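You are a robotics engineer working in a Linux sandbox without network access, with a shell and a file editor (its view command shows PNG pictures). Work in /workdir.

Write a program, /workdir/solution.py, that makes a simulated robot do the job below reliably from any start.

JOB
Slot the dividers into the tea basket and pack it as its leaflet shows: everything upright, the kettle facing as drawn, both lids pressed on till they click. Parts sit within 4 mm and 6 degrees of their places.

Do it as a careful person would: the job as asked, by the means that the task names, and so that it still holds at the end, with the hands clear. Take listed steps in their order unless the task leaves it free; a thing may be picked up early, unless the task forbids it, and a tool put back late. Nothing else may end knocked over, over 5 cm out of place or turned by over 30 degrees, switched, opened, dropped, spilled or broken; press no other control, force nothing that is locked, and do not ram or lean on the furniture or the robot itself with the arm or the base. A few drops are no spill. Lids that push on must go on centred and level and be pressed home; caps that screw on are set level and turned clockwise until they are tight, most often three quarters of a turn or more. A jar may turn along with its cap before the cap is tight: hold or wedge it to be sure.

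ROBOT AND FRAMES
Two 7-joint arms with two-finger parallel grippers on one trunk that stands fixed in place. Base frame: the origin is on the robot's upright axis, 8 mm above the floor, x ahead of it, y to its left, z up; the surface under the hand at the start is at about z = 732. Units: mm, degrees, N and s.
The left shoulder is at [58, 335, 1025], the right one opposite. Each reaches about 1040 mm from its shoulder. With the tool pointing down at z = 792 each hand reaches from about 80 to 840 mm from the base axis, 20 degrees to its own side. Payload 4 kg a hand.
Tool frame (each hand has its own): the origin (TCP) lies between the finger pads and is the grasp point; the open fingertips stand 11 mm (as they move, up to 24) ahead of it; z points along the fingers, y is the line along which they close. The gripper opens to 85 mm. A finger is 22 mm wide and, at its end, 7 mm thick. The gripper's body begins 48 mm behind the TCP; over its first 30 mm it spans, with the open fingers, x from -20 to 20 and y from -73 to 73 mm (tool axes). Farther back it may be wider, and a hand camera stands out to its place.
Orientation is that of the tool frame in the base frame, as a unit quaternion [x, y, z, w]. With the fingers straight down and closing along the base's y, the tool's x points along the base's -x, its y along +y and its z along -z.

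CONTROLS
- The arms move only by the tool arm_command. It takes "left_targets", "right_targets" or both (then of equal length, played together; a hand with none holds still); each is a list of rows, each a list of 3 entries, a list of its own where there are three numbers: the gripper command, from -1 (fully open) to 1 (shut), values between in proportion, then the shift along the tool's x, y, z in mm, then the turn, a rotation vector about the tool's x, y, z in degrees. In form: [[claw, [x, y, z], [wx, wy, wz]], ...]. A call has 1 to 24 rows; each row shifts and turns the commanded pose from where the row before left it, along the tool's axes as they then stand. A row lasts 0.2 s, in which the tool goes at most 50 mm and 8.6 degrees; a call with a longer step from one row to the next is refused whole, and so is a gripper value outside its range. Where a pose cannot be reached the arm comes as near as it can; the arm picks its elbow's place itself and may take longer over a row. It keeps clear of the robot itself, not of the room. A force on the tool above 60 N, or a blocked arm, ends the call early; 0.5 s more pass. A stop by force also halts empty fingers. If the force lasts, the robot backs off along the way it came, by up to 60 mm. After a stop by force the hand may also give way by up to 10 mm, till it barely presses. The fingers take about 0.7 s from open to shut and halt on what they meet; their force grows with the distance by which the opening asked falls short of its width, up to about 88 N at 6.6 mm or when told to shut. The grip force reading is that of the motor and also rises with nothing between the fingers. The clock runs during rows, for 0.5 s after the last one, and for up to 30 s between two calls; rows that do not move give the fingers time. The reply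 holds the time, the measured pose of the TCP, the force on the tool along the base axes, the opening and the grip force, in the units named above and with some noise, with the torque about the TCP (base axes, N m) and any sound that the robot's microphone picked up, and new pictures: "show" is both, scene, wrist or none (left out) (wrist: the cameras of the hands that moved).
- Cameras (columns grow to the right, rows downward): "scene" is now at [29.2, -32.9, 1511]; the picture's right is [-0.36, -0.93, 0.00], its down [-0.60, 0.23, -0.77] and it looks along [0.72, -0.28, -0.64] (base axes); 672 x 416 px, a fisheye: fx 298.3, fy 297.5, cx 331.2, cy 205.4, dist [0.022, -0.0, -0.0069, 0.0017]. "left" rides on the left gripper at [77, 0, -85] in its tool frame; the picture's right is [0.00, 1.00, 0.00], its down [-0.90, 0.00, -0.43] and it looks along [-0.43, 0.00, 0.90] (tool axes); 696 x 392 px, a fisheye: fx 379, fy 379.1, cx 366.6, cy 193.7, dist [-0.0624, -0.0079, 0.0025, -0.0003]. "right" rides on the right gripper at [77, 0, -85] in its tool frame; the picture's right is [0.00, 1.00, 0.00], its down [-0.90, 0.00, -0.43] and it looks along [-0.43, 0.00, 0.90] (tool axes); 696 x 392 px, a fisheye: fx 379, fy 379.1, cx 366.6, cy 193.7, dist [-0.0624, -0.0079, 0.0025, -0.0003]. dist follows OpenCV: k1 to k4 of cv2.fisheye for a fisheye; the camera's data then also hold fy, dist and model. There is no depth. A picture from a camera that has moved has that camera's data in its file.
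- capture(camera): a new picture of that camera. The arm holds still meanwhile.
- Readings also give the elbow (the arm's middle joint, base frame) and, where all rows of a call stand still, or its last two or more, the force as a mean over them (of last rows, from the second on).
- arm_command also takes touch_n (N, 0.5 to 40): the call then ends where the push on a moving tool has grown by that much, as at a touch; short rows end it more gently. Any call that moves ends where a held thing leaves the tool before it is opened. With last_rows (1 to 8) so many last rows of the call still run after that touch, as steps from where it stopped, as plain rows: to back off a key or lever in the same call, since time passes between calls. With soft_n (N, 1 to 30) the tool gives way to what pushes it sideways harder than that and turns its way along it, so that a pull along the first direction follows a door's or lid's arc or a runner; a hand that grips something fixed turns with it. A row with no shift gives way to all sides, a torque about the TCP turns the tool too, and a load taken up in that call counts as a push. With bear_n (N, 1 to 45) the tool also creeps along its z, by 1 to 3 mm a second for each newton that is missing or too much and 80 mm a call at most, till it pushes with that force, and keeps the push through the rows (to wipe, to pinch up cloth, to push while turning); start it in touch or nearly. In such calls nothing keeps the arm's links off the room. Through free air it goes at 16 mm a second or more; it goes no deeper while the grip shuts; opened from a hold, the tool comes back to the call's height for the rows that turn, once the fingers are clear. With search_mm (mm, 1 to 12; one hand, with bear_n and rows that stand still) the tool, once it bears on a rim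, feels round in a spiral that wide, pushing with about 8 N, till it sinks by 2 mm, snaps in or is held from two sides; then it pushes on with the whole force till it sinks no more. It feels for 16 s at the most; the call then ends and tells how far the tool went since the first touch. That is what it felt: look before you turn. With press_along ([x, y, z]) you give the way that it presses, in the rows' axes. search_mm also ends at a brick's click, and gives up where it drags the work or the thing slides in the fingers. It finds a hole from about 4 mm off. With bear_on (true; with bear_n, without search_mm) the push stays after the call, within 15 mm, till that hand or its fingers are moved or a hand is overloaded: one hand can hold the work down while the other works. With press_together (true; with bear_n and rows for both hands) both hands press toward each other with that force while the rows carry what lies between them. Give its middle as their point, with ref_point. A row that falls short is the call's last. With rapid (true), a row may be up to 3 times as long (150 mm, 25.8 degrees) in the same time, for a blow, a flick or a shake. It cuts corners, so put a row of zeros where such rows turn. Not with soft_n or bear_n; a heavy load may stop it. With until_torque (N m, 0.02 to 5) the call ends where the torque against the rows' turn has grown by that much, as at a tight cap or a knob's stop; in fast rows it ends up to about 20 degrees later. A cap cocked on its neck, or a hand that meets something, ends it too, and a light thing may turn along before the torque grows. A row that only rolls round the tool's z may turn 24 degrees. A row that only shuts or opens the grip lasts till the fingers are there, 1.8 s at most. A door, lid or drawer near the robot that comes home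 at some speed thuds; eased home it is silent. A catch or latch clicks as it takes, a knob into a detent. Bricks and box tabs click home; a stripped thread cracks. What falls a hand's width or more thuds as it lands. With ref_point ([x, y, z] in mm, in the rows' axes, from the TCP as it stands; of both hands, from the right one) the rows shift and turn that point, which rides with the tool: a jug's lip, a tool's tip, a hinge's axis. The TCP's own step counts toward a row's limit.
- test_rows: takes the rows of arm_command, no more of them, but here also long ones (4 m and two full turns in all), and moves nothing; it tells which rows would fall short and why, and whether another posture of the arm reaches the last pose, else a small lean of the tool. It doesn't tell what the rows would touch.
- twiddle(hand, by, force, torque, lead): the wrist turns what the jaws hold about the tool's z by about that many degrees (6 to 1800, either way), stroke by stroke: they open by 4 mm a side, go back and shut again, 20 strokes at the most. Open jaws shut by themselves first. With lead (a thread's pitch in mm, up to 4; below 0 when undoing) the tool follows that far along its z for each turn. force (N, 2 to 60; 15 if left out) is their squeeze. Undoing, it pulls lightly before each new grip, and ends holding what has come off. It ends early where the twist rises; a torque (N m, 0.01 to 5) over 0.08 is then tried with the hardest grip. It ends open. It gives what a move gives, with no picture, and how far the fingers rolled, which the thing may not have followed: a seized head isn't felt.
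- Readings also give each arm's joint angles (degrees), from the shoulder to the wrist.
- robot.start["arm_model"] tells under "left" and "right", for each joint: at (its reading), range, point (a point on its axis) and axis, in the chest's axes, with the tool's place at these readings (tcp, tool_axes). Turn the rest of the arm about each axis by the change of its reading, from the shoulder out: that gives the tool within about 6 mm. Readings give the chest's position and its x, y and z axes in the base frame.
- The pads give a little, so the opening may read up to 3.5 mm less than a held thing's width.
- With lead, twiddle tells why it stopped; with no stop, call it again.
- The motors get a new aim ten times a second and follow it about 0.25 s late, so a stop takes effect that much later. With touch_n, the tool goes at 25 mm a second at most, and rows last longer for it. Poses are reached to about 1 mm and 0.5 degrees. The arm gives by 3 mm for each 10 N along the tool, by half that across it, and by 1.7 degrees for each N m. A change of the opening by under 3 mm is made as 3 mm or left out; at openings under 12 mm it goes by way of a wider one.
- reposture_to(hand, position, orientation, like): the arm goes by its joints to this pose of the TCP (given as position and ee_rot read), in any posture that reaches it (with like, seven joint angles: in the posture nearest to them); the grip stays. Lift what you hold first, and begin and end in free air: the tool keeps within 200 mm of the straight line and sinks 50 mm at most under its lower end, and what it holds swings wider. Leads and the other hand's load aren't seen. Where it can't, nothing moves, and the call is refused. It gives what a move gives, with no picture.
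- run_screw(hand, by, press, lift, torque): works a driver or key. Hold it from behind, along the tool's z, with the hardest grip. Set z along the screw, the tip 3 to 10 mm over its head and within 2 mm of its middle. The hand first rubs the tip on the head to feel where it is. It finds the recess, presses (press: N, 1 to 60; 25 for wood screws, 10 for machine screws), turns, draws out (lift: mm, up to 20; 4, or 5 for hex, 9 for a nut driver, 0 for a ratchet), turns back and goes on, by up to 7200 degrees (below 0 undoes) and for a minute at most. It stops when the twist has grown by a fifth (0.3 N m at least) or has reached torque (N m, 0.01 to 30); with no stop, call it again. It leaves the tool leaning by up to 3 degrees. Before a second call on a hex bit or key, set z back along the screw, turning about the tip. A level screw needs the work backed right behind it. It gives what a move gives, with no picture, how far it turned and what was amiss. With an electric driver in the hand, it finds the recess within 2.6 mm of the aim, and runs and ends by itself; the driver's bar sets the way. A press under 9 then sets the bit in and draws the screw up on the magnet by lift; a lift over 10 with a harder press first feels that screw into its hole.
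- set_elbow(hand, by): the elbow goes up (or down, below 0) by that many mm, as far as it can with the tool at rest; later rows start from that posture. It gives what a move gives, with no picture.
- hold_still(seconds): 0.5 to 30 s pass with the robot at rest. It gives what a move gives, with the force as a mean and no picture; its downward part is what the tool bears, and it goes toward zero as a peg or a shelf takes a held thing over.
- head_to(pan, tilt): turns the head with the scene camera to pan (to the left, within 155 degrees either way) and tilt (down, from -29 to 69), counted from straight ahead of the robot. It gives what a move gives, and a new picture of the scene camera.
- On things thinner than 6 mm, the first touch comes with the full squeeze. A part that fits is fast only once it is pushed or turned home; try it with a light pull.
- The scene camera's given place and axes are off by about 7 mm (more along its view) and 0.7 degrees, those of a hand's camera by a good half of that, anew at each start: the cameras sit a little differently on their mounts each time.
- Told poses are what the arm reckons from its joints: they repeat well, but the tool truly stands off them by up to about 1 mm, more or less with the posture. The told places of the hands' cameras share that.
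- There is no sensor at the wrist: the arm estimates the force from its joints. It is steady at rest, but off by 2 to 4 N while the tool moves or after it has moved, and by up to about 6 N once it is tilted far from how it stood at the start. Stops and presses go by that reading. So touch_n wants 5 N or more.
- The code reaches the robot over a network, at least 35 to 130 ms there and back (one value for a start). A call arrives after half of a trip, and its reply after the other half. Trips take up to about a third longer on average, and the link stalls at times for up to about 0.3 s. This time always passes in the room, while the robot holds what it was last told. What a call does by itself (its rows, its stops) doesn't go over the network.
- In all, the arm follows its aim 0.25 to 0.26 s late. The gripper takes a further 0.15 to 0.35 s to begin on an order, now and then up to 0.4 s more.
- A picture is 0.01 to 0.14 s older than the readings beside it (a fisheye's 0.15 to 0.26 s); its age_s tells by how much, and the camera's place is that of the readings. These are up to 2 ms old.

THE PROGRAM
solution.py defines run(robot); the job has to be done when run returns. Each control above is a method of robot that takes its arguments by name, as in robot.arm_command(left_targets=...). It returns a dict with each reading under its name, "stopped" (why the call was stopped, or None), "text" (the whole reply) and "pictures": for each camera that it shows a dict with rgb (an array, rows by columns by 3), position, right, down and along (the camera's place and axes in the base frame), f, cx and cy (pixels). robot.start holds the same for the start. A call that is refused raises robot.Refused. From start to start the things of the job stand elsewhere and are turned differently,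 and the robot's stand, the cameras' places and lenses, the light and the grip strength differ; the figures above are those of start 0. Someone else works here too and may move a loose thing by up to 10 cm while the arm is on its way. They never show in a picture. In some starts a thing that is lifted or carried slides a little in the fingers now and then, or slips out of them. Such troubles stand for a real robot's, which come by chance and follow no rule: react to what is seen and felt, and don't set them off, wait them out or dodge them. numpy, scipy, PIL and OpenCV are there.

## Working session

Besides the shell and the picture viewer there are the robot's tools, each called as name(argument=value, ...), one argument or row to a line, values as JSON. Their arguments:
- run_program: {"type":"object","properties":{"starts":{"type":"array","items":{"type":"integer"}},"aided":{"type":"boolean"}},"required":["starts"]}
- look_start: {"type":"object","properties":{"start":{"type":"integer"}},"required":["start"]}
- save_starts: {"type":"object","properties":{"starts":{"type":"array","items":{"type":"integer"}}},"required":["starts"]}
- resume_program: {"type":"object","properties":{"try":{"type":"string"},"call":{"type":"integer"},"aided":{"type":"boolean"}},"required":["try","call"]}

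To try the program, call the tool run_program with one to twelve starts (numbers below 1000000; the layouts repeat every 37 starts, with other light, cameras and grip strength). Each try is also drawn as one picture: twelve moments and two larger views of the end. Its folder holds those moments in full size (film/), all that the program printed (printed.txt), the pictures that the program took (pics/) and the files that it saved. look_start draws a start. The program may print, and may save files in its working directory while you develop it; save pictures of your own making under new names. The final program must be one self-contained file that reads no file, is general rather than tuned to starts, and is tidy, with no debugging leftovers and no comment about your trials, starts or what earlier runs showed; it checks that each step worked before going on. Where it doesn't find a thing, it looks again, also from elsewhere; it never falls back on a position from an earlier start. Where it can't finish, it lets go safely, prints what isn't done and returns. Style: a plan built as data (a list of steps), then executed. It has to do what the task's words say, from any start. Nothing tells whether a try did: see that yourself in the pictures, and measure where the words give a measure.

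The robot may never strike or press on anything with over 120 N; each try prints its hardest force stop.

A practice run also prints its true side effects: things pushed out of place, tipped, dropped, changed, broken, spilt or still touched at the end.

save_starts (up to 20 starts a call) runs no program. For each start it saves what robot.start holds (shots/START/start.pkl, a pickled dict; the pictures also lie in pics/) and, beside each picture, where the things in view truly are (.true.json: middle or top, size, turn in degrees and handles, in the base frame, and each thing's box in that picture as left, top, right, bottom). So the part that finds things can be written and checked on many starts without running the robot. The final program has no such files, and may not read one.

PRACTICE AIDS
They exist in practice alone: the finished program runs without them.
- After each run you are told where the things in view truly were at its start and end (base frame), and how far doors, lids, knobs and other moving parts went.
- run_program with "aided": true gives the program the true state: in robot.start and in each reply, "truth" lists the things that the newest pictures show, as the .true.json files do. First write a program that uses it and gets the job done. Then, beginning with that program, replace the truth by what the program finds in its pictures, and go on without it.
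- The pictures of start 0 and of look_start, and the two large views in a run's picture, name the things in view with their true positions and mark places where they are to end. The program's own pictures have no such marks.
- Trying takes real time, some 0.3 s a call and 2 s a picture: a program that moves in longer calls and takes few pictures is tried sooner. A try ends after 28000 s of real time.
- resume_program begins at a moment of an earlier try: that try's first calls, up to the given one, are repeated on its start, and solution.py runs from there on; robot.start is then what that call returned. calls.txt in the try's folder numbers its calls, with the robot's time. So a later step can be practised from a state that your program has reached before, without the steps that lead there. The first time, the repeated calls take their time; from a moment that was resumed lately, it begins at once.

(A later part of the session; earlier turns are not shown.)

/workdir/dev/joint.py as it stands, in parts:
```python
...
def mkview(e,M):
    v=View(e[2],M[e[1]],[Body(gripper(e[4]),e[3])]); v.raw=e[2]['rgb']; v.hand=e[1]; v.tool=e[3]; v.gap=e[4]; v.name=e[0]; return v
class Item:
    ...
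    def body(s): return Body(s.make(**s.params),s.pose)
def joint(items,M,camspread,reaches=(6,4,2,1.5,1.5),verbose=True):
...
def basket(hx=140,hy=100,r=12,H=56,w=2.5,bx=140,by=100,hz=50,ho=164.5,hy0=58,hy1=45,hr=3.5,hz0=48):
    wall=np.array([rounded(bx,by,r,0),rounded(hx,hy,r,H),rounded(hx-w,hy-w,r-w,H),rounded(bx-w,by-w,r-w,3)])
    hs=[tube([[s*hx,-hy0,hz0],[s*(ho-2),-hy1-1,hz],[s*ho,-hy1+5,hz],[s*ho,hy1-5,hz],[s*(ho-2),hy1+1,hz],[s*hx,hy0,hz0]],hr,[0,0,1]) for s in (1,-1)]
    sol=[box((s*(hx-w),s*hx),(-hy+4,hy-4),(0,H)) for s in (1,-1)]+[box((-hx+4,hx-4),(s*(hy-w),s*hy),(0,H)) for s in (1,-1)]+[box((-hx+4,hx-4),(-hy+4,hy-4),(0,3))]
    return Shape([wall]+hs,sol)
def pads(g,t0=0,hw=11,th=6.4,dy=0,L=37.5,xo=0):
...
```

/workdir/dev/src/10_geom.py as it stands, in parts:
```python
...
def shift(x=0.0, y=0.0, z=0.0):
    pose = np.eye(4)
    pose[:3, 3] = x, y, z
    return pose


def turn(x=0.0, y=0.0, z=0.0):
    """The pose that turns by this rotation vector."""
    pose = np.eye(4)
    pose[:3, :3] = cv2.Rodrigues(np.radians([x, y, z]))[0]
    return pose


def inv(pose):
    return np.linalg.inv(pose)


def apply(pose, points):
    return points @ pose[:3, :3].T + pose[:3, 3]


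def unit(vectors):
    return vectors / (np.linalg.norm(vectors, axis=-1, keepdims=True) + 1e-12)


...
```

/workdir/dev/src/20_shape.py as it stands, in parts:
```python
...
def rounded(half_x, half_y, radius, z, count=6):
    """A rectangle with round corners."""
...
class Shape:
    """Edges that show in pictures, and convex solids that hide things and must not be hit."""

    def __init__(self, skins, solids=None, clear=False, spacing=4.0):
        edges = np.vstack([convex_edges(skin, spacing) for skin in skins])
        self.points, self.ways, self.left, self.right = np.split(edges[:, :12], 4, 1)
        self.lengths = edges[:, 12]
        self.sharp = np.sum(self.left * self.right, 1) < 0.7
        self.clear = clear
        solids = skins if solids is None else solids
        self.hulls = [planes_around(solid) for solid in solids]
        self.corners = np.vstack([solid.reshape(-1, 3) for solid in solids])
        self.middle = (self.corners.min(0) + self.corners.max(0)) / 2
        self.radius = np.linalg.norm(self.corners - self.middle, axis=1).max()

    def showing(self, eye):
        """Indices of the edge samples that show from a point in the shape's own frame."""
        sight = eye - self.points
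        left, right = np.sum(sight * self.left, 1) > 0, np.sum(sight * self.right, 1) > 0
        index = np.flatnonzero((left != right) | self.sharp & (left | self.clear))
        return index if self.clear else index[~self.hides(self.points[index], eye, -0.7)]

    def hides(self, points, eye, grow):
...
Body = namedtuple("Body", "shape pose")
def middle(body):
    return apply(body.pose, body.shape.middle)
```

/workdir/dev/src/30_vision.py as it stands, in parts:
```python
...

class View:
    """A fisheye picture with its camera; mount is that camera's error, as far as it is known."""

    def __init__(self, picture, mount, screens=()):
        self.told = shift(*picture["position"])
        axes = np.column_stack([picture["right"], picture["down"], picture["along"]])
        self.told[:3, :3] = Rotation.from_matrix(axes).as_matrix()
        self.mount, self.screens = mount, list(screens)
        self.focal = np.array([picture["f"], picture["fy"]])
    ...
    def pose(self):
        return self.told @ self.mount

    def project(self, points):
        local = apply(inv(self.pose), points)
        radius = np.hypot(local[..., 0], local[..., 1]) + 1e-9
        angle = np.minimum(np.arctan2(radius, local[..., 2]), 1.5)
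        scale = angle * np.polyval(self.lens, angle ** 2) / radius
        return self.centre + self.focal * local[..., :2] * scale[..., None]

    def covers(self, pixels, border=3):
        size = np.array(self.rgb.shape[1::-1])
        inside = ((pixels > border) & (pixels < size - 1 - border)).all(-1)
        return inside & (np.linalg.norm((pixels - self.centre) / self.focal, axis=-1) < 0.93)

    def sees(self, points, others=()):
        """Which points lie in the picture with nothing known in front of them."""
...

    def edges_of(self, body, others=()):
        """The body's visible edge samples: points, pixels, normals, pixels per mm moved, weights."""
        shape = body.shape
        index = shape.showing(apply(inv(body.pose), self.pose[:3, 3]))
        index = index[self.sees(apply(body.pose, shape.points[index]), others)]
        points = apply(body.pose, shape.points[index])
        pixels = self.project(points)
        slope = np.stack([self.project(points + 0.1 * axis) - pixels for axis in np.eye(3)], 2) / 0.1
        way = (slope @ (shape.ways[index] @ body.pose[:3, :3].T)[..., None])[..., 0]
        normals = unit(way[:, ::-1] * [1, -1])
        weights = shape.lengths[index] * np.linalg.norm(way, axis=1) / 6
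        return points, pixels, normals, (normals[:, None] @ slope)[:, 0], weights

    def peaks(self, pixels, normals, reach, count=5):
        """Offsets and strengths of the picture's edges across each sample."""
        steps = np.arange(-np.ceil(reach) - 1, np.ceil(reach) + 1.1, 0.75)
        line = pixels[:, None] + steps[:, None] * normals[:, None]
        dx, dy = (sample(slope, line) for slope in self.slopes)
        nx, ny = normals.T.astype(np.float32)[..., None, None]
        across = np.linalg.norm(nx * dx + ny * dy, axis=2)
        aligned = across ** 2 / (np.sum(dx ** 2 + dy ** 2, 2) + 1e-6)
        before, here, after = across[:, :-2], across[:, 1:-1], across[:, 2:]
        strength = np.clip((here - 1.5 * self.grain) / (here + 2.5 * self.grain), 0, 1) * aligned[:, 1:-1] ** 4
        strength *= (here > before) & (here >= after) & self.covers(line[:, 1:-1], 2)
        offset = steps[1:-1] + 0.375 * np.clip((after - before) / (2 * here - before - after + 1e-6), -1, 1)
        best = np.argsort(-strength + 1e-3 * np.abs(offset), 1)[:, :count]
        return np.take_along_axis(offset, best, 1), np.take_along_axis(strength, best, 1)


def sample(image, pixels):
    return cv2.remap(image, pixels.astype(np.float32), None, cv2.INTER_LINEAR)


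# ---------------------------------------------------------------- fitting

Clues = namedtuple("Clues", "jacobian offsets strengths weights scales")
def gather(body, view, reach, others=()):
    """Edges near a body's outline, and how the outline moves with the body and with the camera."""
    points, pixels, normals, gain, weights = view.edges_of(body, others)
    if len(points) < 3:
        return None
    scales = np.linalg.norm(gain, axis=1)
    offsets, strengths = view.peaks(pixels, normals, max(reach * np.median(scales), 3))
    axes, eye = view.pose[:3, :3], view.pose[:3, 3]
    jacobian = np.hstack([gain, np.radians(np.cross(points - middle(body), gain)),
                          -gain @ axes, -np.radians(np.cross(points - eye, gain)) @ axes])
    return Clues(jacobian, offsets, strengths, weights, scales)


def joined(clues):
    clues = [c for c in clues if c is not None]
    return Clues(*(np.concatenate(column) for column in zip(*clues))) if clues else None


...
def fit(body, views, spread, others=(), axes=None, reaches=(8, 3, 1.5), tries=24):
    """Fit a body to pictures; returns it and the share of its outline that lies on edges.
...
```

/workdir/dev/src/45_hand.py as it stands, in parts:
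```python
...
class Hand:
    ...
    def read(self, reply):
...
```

View /workdir/v/a.png

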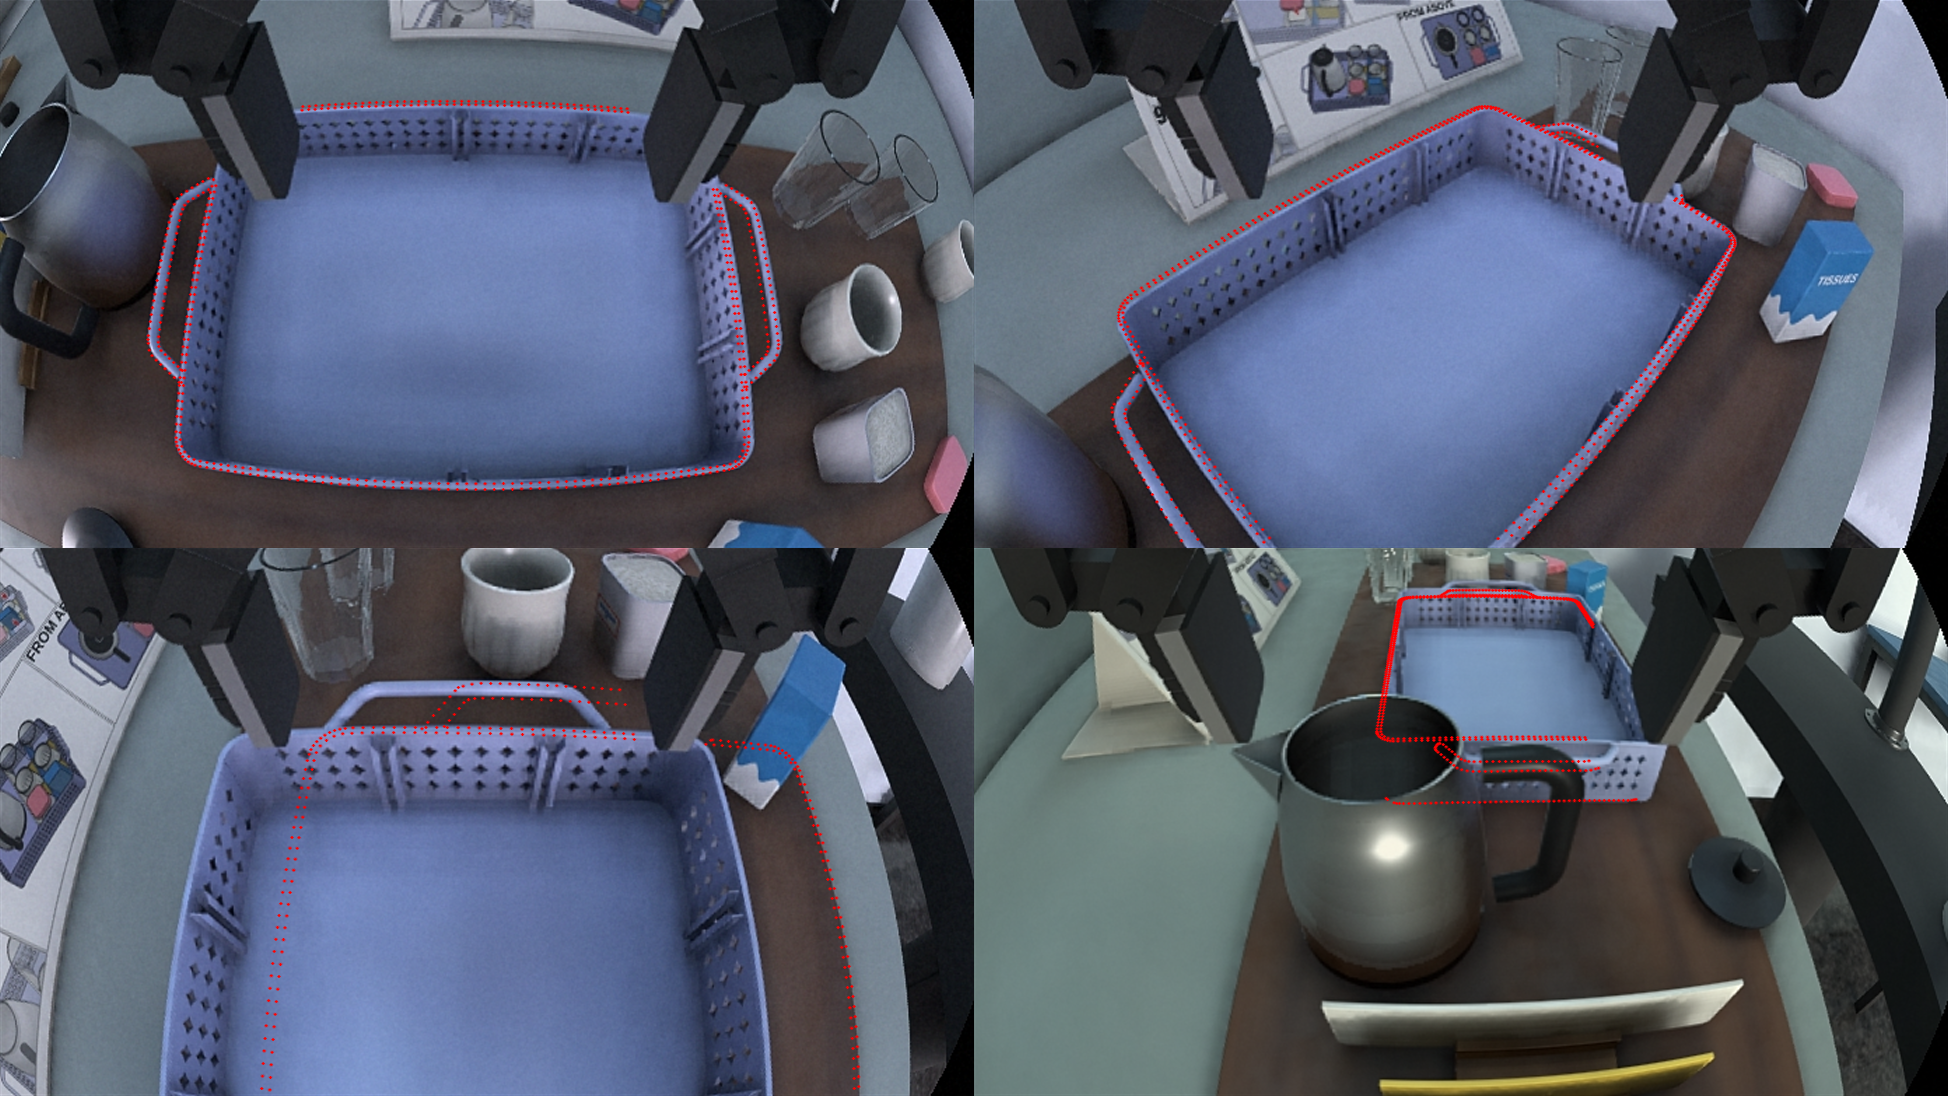

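```bash
cd /workdir/dev; python3 - <<'E'
import re
f='src/20_shape.py'; s=open(f).read()
s=s.replace('''    """Edges that show in pictures, and convex solids that hide things and must not be hit."""

    def __init__(self, skins, solids=None, clear=False, spacing=4.0):''','''    """Edges that show in pictures, and convex solids that hide things and must not be hit.

    tint is the way in RGB in which the shape's colour differs from what is usually behind it.
    """

    def __init__(self, skins, solids=None, tint=(0, 0, 0), clear=False, spacing=4.0):''')
s=s.replace("        self.clear = clear\n","        self.tint, self.clear = unit(np.array(tint, np.float32)), clear\n")
s=s.replace('''        """Indices of the edge samples that show from a point in the shape's own frame."""''','''        """The edge samples that show from a point in the shape's frame, and which are on an outline."""''')
s=s.replace('''        return index if self.clear else index[~self.hides(self.points[index], eye, -0.7)]''','''        if not self.clear:
            index = index[~self.hides(self.points[index], eye, -0.7)]
        return index, (left != right)[index]''')
open(f,'w').write(s)
f='src/30_vision.py'; s=open(f).read()
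a=s.index('    def edges_of'); b=s.index('def sample(')
s=s[:a]+'''    def edges_of(self, body, others=()):
        """The body's visible edge samples, with normals that point out of it."""
        shape, axes = body.shape, body.pose[:3, :3]
        index, outline = shape.showing(apply(inv(body.pose), self.pose[:3, 3]))
        seen = self.sees(apply(body.pose, shape.points[index]), others)
        index, outline = index[seen], outline[seen]
        points = apply(body.pose, shape.points[index])
        pixels = self.project(points)
        slope = np.stack([self.project(points + 0.1 * axis) - pixels for axis in np.eye(3)], 2) / 0.1
        way = (slope @ (shape.ways[index] @ axes.T)[..., None])[..., 0]
        normals = unit(way[:, ::-1] * [1, -1])
        gains = (normals[:, None] @ slope)[:, 0]
        outward = np.sign(np.sum(gains * ((shape.left + shape.right)[index] @ axes.T), 1))[:, None]
        weights = shape.lengths[index] * np.linalg.norm(way, axis=1) / np.where(outline, 6, 12)
        return Edges(points, pixels, normals * outward, gains * outward, weights, outline)

    def peaks(self, edges, tint, reach, count=5):
        """Offsets and strengths of the picture's edges across each sample."""
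        steps = np.arange(-np.ceil(reach) - 1, np.ceil(reach) + 1.1, 0.75)
        line = edges.pixels[:, None] + steps[:, None] * edges.normals[:, None]
        dx, dy = (sample(slope, line) for slope in self.slopes)
        nx, ny = edges.normals.T.astype(np.float32)[..., None, None]
        change = nx * dx + ny * dy
        across = np.linalg.norm(change, axis=2) + 1e-6
        fitting = (across ** 2 / (np.sum(dx ** 2 + dy ** 2, 2) + 1e-6)) ** 4
        fitting *= np.clip(1 - 5 * edges.outline[:, None] * (change @ tint) / across, 0.3, 1)
        before, here, after = across[:, :-2], across[:, 1:-1], across[:, 2:]
        strength = np.clip((here - 1.5 * self.grain) / (here + 2.5 * self.grain), 0, 1) * fitting[:, 1:-1]
        strength *= (here > before) & (here >= after) & self.covers(line[:, 1:-1], 2)
        offset = steps[1:-1] + 0.375 * np.clip((after - before) / (2 * here - before - after + 1e-6), -1, 1)
        best = np.argsort(-strength + 1e-3 * np.abs(offset), 1)[:, :count]
        return np.take_along_axis(offset, best, 1), np.take_along_axis(strength, best, 1)


'''+s[b:]
s=s.replace('class View:','Edges = namedtuple("Edges", "points pixels normals gains weights outline")\n\n\nclass View:')
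a=s.index('    points, pixels, normals, gain, weights = view.edges_of'); b=s.index('def joined')
s=s[:a]+'''    edges = view.edges_of(body, others)
    points, gains = edges.points, edges.gains
    if len(points) < 3:
        return None
    scales = np.linalg.norm(gains, axis=1)
    offsets, strengths = view.peaks(edges, body.shape.tint, max(reach * np.median(scales), 3))
    axes, eye = view.pose[:3, :3], view.pose[:3, 3]
    jacobian = np.hstack([gains, np.radians(np.cross(points - middle(body), gains)),
                          -gains @ axes, -np.radians(np.cross(points - eye, gains)) @ axes])
    return Clues(jacobian, offsets, strengths, edges.weights, scales)


'''+s[b:]
open(f,'w').write(s)
s=open('joint.py').read()
s=s.replace("rounded(hx,hy,r,H),rounded(hx-w,hy-w,r-w,H),rounded(bx-w,by-w,r-w,3)])","rounded(hx,hy,r,H)])").replace("Shape([wall]+hs,sol)","Shape([wall]+hs,sol,tint=(-.2,-.8,1))")
open('joint.py','w').write(s)
E
cat > t_cal.py <<'E'
from joint import *
L={e[0]:e for e in pickle.load(open('/workdir/runs/008_start7/log.pkl','rb'))}
M={'right':np.eye(4),'left':np.eye(4)}
V={n:mkview(e,M) for n,e in L.items() if n!='rightpose'}
P=dict(hx=140.1,hy=100.1,r=12.1,H=56,w=2.5,bx=140.1,by=100.1,hz=50,ho=164.5,hy0=58,hy1=45,hr=3.5,hz0=48)
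S=basket(**P)
for n in V:
    print(n,[round(fit(Body(S,T@turn(z=-90)),[V[n]],[4,4,3,0,0,.5])[1],2) for T in (shift(550,13,750.4),shift(503,20,750.4))],end='; ')
A=Item(basket,P,shift(550,13,750.4)@turn(z=-90),[V[n] for n in ('b0','b1','b2','b3','b4','b5')],[3,3,3,0,0,1],{})
print()
joint([A],M,[4,4,4,.5,.5,.5],(10,8,5,3))
A.pspread={k:2 for k in P if k not in 'Hw'}
joint([A],M,[4,4,4,.5,.5,.5])
E
python3 t_cal.py
```

```text
leafB [0.0, 0.0]; leafC [0.0, 0.0]; b0 [np.float64(0.61), np.float64(0.14)]; b1 [np.float64(0.65), np.float64(0.29)]; b2 [np.float64(0.58), np.float64(0.22)]; b3 [np.float64(0.54), np.float64(0.21)]; b4 [np.float64(0.62), np.float64(0.29)]; b5 [np.float64(0.59), np.float64(0.33)]; b6 [np.float64(0.63), np.float64(0.4)]; f85 [np.float64(0.24), np.float64(0.4)]; f60 [np.float64(0.25), np.float64(0.41)]; f40 [np.float64(0.26), np.float64(0.43)]; f20 [np.float64(0.26), np.float64(0.45)]; f0 [np.float64(0.26), np.float64(0.47)]; cup0 [np.float64(0.15), np.float64(0.39)]; glass0 [np.float64(0.16), np.float64(0.42)]; tub0 [np.float64(0.27), np.float64(0.39)]; tis0 [np.float64(0.28), np.float64(0.41)]; cup1 [np.float64(0.09), np.float64(0.68)]; glass1 [np.float64(0.22), np.float64(0.61)]; tub1 [np.float64(0.37), np.float64(0.67)]; plid1 [0.0, 0.0]; tis1 [np.float64(0.22), np.float64(0.51)]; cup2 [np.float64(0.2), np.float64(0.39)]; glass2 [np.float64(0.16), np.float64(0.42)]; tub2 [np.float64(0.4), np.float64(0.51)]; plid2 [np.float64(0.44), np.float64(0.38)]; tis2 [np.float64(0.18), np.float64(0.67)]; hand0 [np.float64(0.03), np.float64(0.06)]; hand1 [np.float64(0.04), np.float64(0.06)]; hand2 [np.float64(0.04), np.float64(0.06)]; k0 [np.float64(0.21), np.float64(0.41)]; k1 [np.float64(0.36), np.float64(0.57)]; k2 [np.float64(0.35), np.float64(0.6)]; k3 [np.float64(0.19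), np.float64(0.37)]; k4 [np.float64(0.19), np.float64(0.34)]; d0 [np.float64(0.17), np.float64(0.3)]; d1 [np.float64(0.13), np.float64(0.17)]; d2 [0.0, 0.0]; d3 [np.float64(0.22), np.float64(0.41)]; d5 [np.float64(0.29), np.float64(0.47)]; d6 [np.float64(0.15), np.float64(0.59)]; 
score 0.4946814929552368 rms px 0.6072278635052255
[550.44  11.2  744.74] yaw -89.88 tilt 0.00 {}
right [1.03 3.64 3.09] [ 0.19  0.61 -0.29]
left [0. 0. 0.] [0. 0. 0.]
score 0.676356534099548 rms px 0.38151380905640253
[550.3   12.61 747.25] yaw -89.99 tilt 0.00 {'hx': 140.1, 'hy': 100.1, 'r': 8.37, 'bx': 140.1, 'by': 100.1, 'hz': 55.94, 'ho': 164.11, 'hy0': 59.16, 'hy1': 41.82, 'hr': 3.04, 'hz0': 51.16}
right [ 4.04  5.84 -1.16] [ 0.28  0.11 -0.41]
left [0. 0. 0.] [0. 0. 0.]
```

```bash
cd /workdir; ls; ls dev dev/src runs | head -100; wc -l dev/src/* dev/*.py
```

```text
dev
pics
runs
shots
solution.py
start0
v
dev:
cal7.pkl
dbg.py
joint.py
kin0.py
kin1.py
lib0.py
m.py
mont.py
rect.py
src
summ.py
summ.txt
t_arm.py
t_cal.py
t_rect.py
x_geo.py

dev/src:
00_head.py
10_geom.py
20_shape.py
30_vision.py
40_arm.py
45_hand.py

runs:
002_start1
004_start7
005_start0
005_start3
005_start5
005_start8
006_start15
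007_start7
008_start7
   19 dev/src/00_head.py
   73 dev/src/10_geom.py
  119 dev/src/20_shape.py
  159 dev/src/30_vision.py
   82 dev/src/40_arm.py
  100 dev/src/45_hand.py
   20 dev/dbg.py
   62 dev/joint.py
   37 dev/kin0.py
   12 dev/kin1.py
   34 dev/lib0.py
   11 dev/m.py
   14 dev/mont.py
   25 dev/rect.py
   25 dev/summ.py
    9 dev/t_arm.py
   13 dev/t_cal.py
    8 dev/t_rect.py
   48 dev/x_geo.py
  870 total
```

```bash
cd /workdir; cat dev/src/00_head.py dev/src/10_geom.py dev/src/20_shape.py dev/src/30_vision.py
```

```text
"""Pack the tea basket as its leaflet shows.

The parts are found by fitting edge models to the hand cameras' pictures. Each part is then
moved by a planned grasp; one that has fallen over is first stood up on the board. Lengths
are in mm, angles in degrees, and poses are 4x4 matrices in the base frame unless noted.
"""
import itertools
from collections import namedtuple

import cv2
import numpy as np
from scipy.spatial import ConvexHull
from scipy.spatial.transform import Rotation


class Trouble(Exception):
    """A step went wrong in a way that another attempt may mend."""


# ---------------------------------------------------------------- poses

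def shift(x=0.0, y=0.0, z=0.0):
    pose = np.eye(4)
    pose[:3, 3] = x, y, z
    return pose


def turn(x=0.0, y=0.0, z=0.0):
    """The pose that turns by this rotation vector."""
    pose = np.eye(4)
    pose[:3, :3] = cv2.Rodrigues(np.radians([x, y, z]))[0]
    return pose


def inv(pose):
    return np.linalg.inv(pose)


def apply(pose, points):
    return points @ pose[:3, :3].T + pose[:3, 3]


def unit(vectors):
    return vectors / (np.linalg.norm(vectors, axis=-1, keepdims=True) + 1e-12)


def rotation_vector(matrix):
    return Rotation.from_matrix(matrix[..., :3, :3]).as_rotvec(degrees=True)


def difference(a, b):
    """Distance and angle between two poses."""
    return np.linalg.norm(a[:3, 3] - b[:3, 3]), np.linalg.norm(rotation_vector(inv(a) @ b))


def heading(pose):
    return np.degrees(np.arctan2(pose[1, 0], pose[0, 0]))


def tilt(pose):
    return np.degrees(np.arccos(np.clip(pose[2, 2], -1, 1)))


def at_height(pose, z):
    return shift(z=z - pose[2, 3]) @ pose


def nudged(pose, twist, pivot):
    """The pose turned about the pivot by twist[3:] and shifted by twist[:3]."""
    return shift(*(pivot + twist[:3])) @ turn(*twist[3:]) @ shift(*-pivot) @ pose


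def between(a, b, step=40.0, angle=8.0, spin=0):
    """Poses on the straight way from a (left out) to b.

    The turn about the vertical is made evenly and apart from the rest, so that an upright
    load stays upright; spin adds whole turns to it.
    """
    x, y, z, w = Rotation.from_matrix(b[:3, :3] @ a[:3, :3].T).as_quat()
    yaw = (np.degrees(2 * np.arctan2(z, w)) + 180) % 360 - 180 + 360 * spin
    lean = rotation_vector(turn(z=-yaw)[:3, :3] @ b[:3, :3] @ a[:3, :3].T)
    way = b[:3, 3] - a[:3, 3]
    count = max(np.linalg.norm(way) / step, np.hypot(yaw, np.linalg.norm(lean)) / angle, 1)
    share = np.linspace(0, 1, int(np.ceil(count)) + 1)[1:, None]
    turns = (Rotation.from_rotvec(share * [0, 0, yaw], degrees=True)
             * Rotation.from_rotvec(share * lean, degrees=True))
    poses = np.tile(np.eye(4), (len(share), 1, 1))
    poses[:, :3, :3] = turns.as_matrix() @ a[:3, :3]
    poses[:, :3, 3] = a[:3, 3] + share * way
    return poses


# ---------------------------------------------------------------- shapes

def circle(radius, z, count=48):
    angle = np.linspace(0, 2 * np.pi, count, endpoint=False)
    return np.stack([radius * np.cos(angle), radius * np.sin(angle), np.full(count, z)], 1)


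def rounded(half_x, half_y, radius, z, count=6):
    """A rectangle with round corners."""
    corners = []
    for quarter, (sx, sy) in enumerate([(1, 1), (-1, 1), (-1, -1), (1, -1)]):
        angle = (quarter + np.linspace(0, 1, count)) * np.pi / 2
        corners.append(np.stack([sx * (half_x - radius) + radius * np.cos(angle),
                                 sy * (half_y - radius) + radius * np.sin(angle), np.full(count, z)], 1))
    return np.vstack(corners)


def lathe(profile, count=48):
    return np.array([circle(radius, z, count) for radius, z in profile])


def box(xs, ys, zs):
    (x0, x1), (y0, y1) = sorted(xs), sorted(ys)
    return np.array([[[x0, y0, z], [x1, y0, z], [x1, y1, z], [x0, y1, z]] for z in sorted(zs)], float)


def plate(polygon, thickness):
    """A slab in the x-z plane from an anticlockwise outline."""
    return np.array([[[x, y, z] for x, z in polygon] for y in (thickness / 2, -thickness / 2)], float)


def tube(path, radius, normal, count=16):
    """A round bar along a path that lies in the plane with this normal."""
    path = np.array(path, float)
    ways = unit(np.diff(path, axis=0))
    ways = unit(np.vstack([ways[:1], ways]) + np.vstack([ways, ways[-1:]]))
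    x, y, _ = circle(radius, 0, count).T
    return np.array([p + np.outer(x, normal) + np.outer(y, np.cross(way, normal)) for p, way in zip(path, ways)])


def planes_around(rings):
    """Rows (normal, offset) of a convex solid that encloses the points."""
    points = rings.reshape(-1, 3)
    normals = ConvexHull(points).equations[:, :3]
    normals = normals[np.unique(np.round(normals * 3.6) + 0.0, axis=0, return_index=True)[1]]
    normals = np.vstack([normals, np.eye(3), -np.eye(3)])
    return np.column_stack([normals, -(points @ normals.T).max(0)])


def convex_edges(rings, spacing):
    """Samples on the convex edges of a skin over rings: point, way, two face normals, length."""
    onward = np.roll(rings, -1, 1)
    faces = unit(np.cross(onward[1:] - rings[:-1], rings[1:] - onward[:-1]))
    ends = unit(np.cross(rings[[0, -1]], onward[[0, -1]]).sum(1)) * [[-1], [1]]
    capped = np.concatenate([np.broadcast_to(ends[0], faces[:1].shape), faces,
                             np.broadcast_to(ends[1], faces[:1].shape)])
    pairs = [(rings, rings[:-1]), (onward, rings[1:]),
             (capped[1:], np.roll(faces, 1, 1)), (capped[:-1], faces)]
    start, end, left, right = (np.vstack([a.reshape(-1, 3), b.reshape(-1, 3)]) for a, b in pairs)
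    keep = np.sum(np.cross(left, right) * (end - start), 1) > 1e-6
    start, end, left, right = start[keep], end[keep], left[keep], right[keep]
    length = np.linalg.norm(end - start, axis=1)
    count = np.ceil(length / spacing).astype(int)
    edge = np.repeat(np.arange(len(count)), count)
    share = (np.concatenate([np.arange(n) for n in count]) + 0.5) / count[edge]
    return np.column_stack([start[edge] + share[:, None] * (end - start)[edge], unit(end - start)[edge],
                            left[edge], right[edge], (length / count)[edge]])


class Shape:
    """Edges that show in pictures, and convex solids that hide things and must not be hit.

    tint is the way in RGB in which the shape's colour differs from what is usually behind it.
    """

    def __init__(self, skins, solids=None, tint=(0, 0, 0), clear=False, spacing=4.0):
        edges = np.vstack([convex_edges(skin, spacing) for skin in skins])
        self.points, self.ways, self.left, self.right = np.split(edges[:, :12], 4, 1)
        self.lengths = edges[:, 12]
        self.sharp = np.sum(self.left * self.right, 1) < 0.7
        self.tint, self.clear = unit(np.array(tint, np.float32)), clear
        solids = skins if solids is None else solids
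        self.hulls = [planes_around(solid) for solid in solids]
        self.corners = np.vstack([solid.reshape(-1, 3) for solid in solids])
        self.middle = (self.corners.min(0) + self.corners.max(0)) / 2
        self.radius = np.linalg.norm(self.corners - self.middle, axis=1).max()

    def showing(self, eye):
        """The edge samples that show from a point in the shape's frame, and which are on an outline."""
        sight = eye - self.points
        left, right = np.sum(sight * self.left, 1) > 0, np.sum(sight * self.right, 1) > 0
        index = np.flatnonzero((left != right) | self.sharp & (left | self.clear))
        if not self.clear:
            index = index[~self.hides(self.points[index], eye, -0.7)]
        return index, (left != right)[index]

    def hides(self, points, eye, grow):
        hidden = np.zeros(len(points), bool)
        for planes in self.hulls:
            at_point = points @ planes[:, :3].T + planes[:, 3] - grow
            at_eye = planes[:, :3] @ eye + planes[:, 3] - grow
            crossing = at_point / (at_point - at_eye + 1e-12)
            enter = np.where(at_point > 0, crossing, 0).max(1)
            leave = np.where(at_eye > 0, crossing, 1).min(1)
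            hidden |= (enter < leave) & ~((at_point > 0) & (at_eye > 0)).any(1)
        return hidden

    def distance(self, points):
        """A lower bound of each point's distance from the solids; below zero inside."""
        return np.min([(points @ planes[:, :3].T + planes[:, 3]).max(1) for planes in self.hulls], 0)


Body = namedtuple("Body", "shape pose")


def middle(body):
    return apply(body.pose, body.shape.middle)


# ---------------------------------------------------------------- pictures

Edges = namedtuple("Edges", "points pixels normals gains weights outline")


class View:
    """A fisheye picture with its camera; mount is that camera's error, as far as it is known."""

    def __init__(self, picture, mount, screens=()):
        self.told = shift(*picture["position"])
        axes = np.column_stack([picture["right"], picture["down"], picture["along"]])
        self.told[:3, :3] = Rotation.from_matrix(axes).as_matrix()
        self.mount, self.screens = mount, list(screens)
        self.focal = np.array([picture["f"], picture["fy"]])
        self.centre = np.array([picture["cx"], picture["cy"]])
        self.lens = np.r_[picture["dist"][::-1], 1]
        self.rgb = cv2.GaussianBlur(picture["rgb"].astype(np.float32), (0, 0), 0.8)
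        self.slopes = [cv2.Scharr(self.rgb, cv2.CV_32F, dx, 1 - dx) / 32 for dx in (1, 0)]
        self.grain = max(np.median(np.linalg.norm(self.slopes[0], axis=2)), 0.5)

    @property
    def pose(self):
        return self.told @ self.mount

    def project(self, points):
        local = apply(inv(self.pose), points)
        radius = np.hypot(local[..., 0], local[..., 1]) + 1e-9
        angle = np.minimum(np.arctan2(radius, local[..., 2]), 1.5)
        scale = angle * np.polyval(self.lens, angle ** 2) / radius
        return self.centre + self.focal * local[..., :2] * scale[..., None]

    def covers(self, pixels, border=3):
        size = np.array(self.rgb.shape[1::-1])
        inside = ((pixels > border) & (pixels < size - 1 - border)).all(-1)
        return inside & (np.linalg.norm((pixels - self.centre) / self.focal, axis=-1) < 0.93)

    def sees(self, points, others=()):
        """Which points lie in the picture with nothing known in front of them."""
        seen = self.covers(self.project(points))
        eye = self.pose[:3, 3]
        for other in [*self.screens, *others]:
            back = inv(other.pose)
            local, local_eye = apply(back, points), apply(back, eye)
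            off_line = np.linalg.norm(np.cross(unit(local - local_eye), other.shape.middle - local_eye), axis=1)
            near = np.flatnonzero(seen & (off_line < other.shape.radius + 3))
            if len(near):
                seen[near] = ~other.shape.hides(local[near], local_eye, 1.5)
        return seen

    def edges_of(self, body, others=()):
        """The body's visible edge samples, with normals that point out of it."""
        shape, axes = body.shape, body.pose[:3, :3]
        index, outline = shape.showing(apply(inv(body.pose), self.pose[:3, 3]))
        seen = self.sees(apply(body.pose, shape.points[index]), others)
        index, outline = index[seen], outline[seen]
        points = apply(body.pose, shape.points[index])
        pixels = self.project(points)
        slope = np.stack([self.project(points + 0.1 * axis) - pixels for axis in np.eye(3)], 2) / 0.1
        way = (slope @ (shape.ways[index] @ axes.T)[..., None])[..., 0]
        normals = unit(way[:, ::-1] * [1, -1])
        gains = (normals[:, None] @ slope)[:, 0]
        outward = np.sign(np.sum(gains * ((shape.left + shape.right)[index] @ axes.T), 1))[:, None]
        weights = shape.lengths[index] * np.linalg.norm(way, axis=1) / np.where(outline, 6, 12)
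        return Edges(points, pixels, normals * outward, gains * outward, weights, outline)

    def peaks(self, edges, tint, reach, count=5):
        """Offsets and strengths of the picture's edges across each sample."""
        steps = np.arange(-np.ceil(reach) - 1, np.ceil(reach) + 1.1, 0.75)
        line = edges.pixels[:, None] + steps[:, None] * edges.normals[:, None]
        dx, dy = (sample(slope, line) for slope in self.slopes)
        nx, ny = edges.normals.T.astype(np.float32)[..., None, None]
        change = nx * dx + ny * dy
        across = np.linalg.norm(change, axis=2) + 1e-6
        fitting = (across ** 2 / (np.sum(dx ** 2 + dy ** 2, 2) + 1e-6)) ** 4
        fitting *= np.clip(1 - 5 * edges.outline[:, None] * (change @ tint) / across, 0.3, 1)
        before, here, after = across[:, :-2], across[:, 1:-1], across[:, 2:]
        strength = np.clip((here - 1.5 * self.grain) / (here + 2.5 * self.grain), 0, 1) * fitting[:, 1:-1]
        strength *= (here > before) & (here >= after) & self.covers(line[:, 1:-1], 2)
        offset = steps[1:-1] + 0.375 * np.clip((after - before) / (2 * here - before - after + 1e-6), -1, 1)
        best = np.argsort(-strength + 1e-3 * np.abs(offset), 1)[:, :count]
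        return np.take_along_axis(offset, best, 1), np.take_along_axis(strength, best, 1)


def sample(image, pixels):
    return cv2.remap(image, pixels.astype(np.float32), None, cv2.INTER_LINEAR)


# ---------------------------------------------------------------- fitting

Clues = namedtuple("Clues", "jacobian offsets strengths weights scales")


def gather(body, view, reach, others=()):
    """Edges near a body's outline, and how the outline moves with the body and with the camera."""
    edges = view.edges_of(body, others)
    points, gains = edges.points, edges.gains
    if len(points) < 3:
        return None
    scales = np.linalg.norm(gains, axis=1)
    offsets, strengths = view.peaks(edges, body.shape.tint, max(reach * np.median(scales), 3))
    axes, eye = view.pose[:3, :3], view.pose[:3, 3]
    jacobian = np.hstack([gains, np.radians(np.cross(points - middle(body), gains)),
                          -gains @ axes, -np.radians(np.cross(points - eye, gains)) @ axes])
    return Clues(jacobian, offsets, strengths, edges.weights, scales)


def joined(clues):
    clues = [c for c in clues if c is not None]
    return Clues(*(np.concatenate(column) for column in zip(*clues))) if clues else None


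def agreement(clues, changes, blur):
    """For each change of the unknowns: how well each sample meets an edge, and how far off that is."""
    width = np.hypot(blur * clues.scales, 0.8).astype(np.float32)
    misses = clues.offsets.astype(np.float32) - (changes @ clues.jacobian.T).astype(np.float32)[..., None]
    merits = clues.strengths.astype(np.float32) * np.exp(-0.5 * (misses / width[:, None]) ** 2)
    best = merits.argmax(2)[..., None]
    return np.take_along_axis(merits, best, 2)[..., 0], np.take_along_axis(misses, best, 2)[..., 0], width


def solve(clues, spread, reach, tries=1, known=None):
    """The change of the unknowns that lays the outlines on edges.

    spread is each unknown's likely size, and known the change that it has had already.
    """
    known = np.zeros(len(spread)) if known is None else known
    changes = np.random.default_rng(0).normal(size=(tries, len(spread))) * spread * 0.7
    changes[0] = 0
    for blur in np.geomspace(reach / 3, min(reach / 3, 0.15), 5):
        for _ in range(2):
            merits, misses, width = agreement(clues, changes, blur)
            pull = (merits * clues.weights / width ** 2)[:, None] * clues.jacobian.T
            gram = pull @ clues.jacobian + np.diag(spread ** -2.0)
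            push = pull @ misses[..., None] - ((changes + known) / spread ** 2)[..., None]
            changes = changes + np.linalg.solve(gram, push)[..., 0]
        merit = agreement(clues, changes, blur)[0] @ clues.weights - 0.5 * np.sum(((changes + known) / spread) ** 2, 1)
        changes = changes[np.argsort(-merit)[:max(len(changes) // 2, 1)]]
    return changes[0]


def fit(body, views, spread, others=(), axes=None, reaches=(8, 3, 1.5), tries=24):
    """Fit a body to pictures; returns it and the share of its outline that lies on edges.

    spread holds the likely shifts and turns along and about the axes (those of the base if left out).
    """
    free = np.flatnonzero(spread)
    basis = np.kron(np.eye(2), np.eye(3) if axes is None else axes[:3, :3])[:, free]
    spread, known = np.array(spread, float)[free], np.zeros(len(free))
    for reach in reaches:
        clues = joined(gather(body, view, reach, others) for view in views)
        if clues is None:
            return body, 0.0
        clues = clues._replace(jacobian=clues.jacobian[:, :6] @ basis)
        change = solve(clues, spread, reach, tries if reach > 2 else 1, known)
        known, tries = known + change, max(tries // 4, 1)
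        body = Body(body.shape, nudged(body.pose, basis @ change, middle(body)))
    return body, agreement(clues, change[None], 0.3)[0][0] @ clues.weights / (clues.weights.sum() + 3)
```

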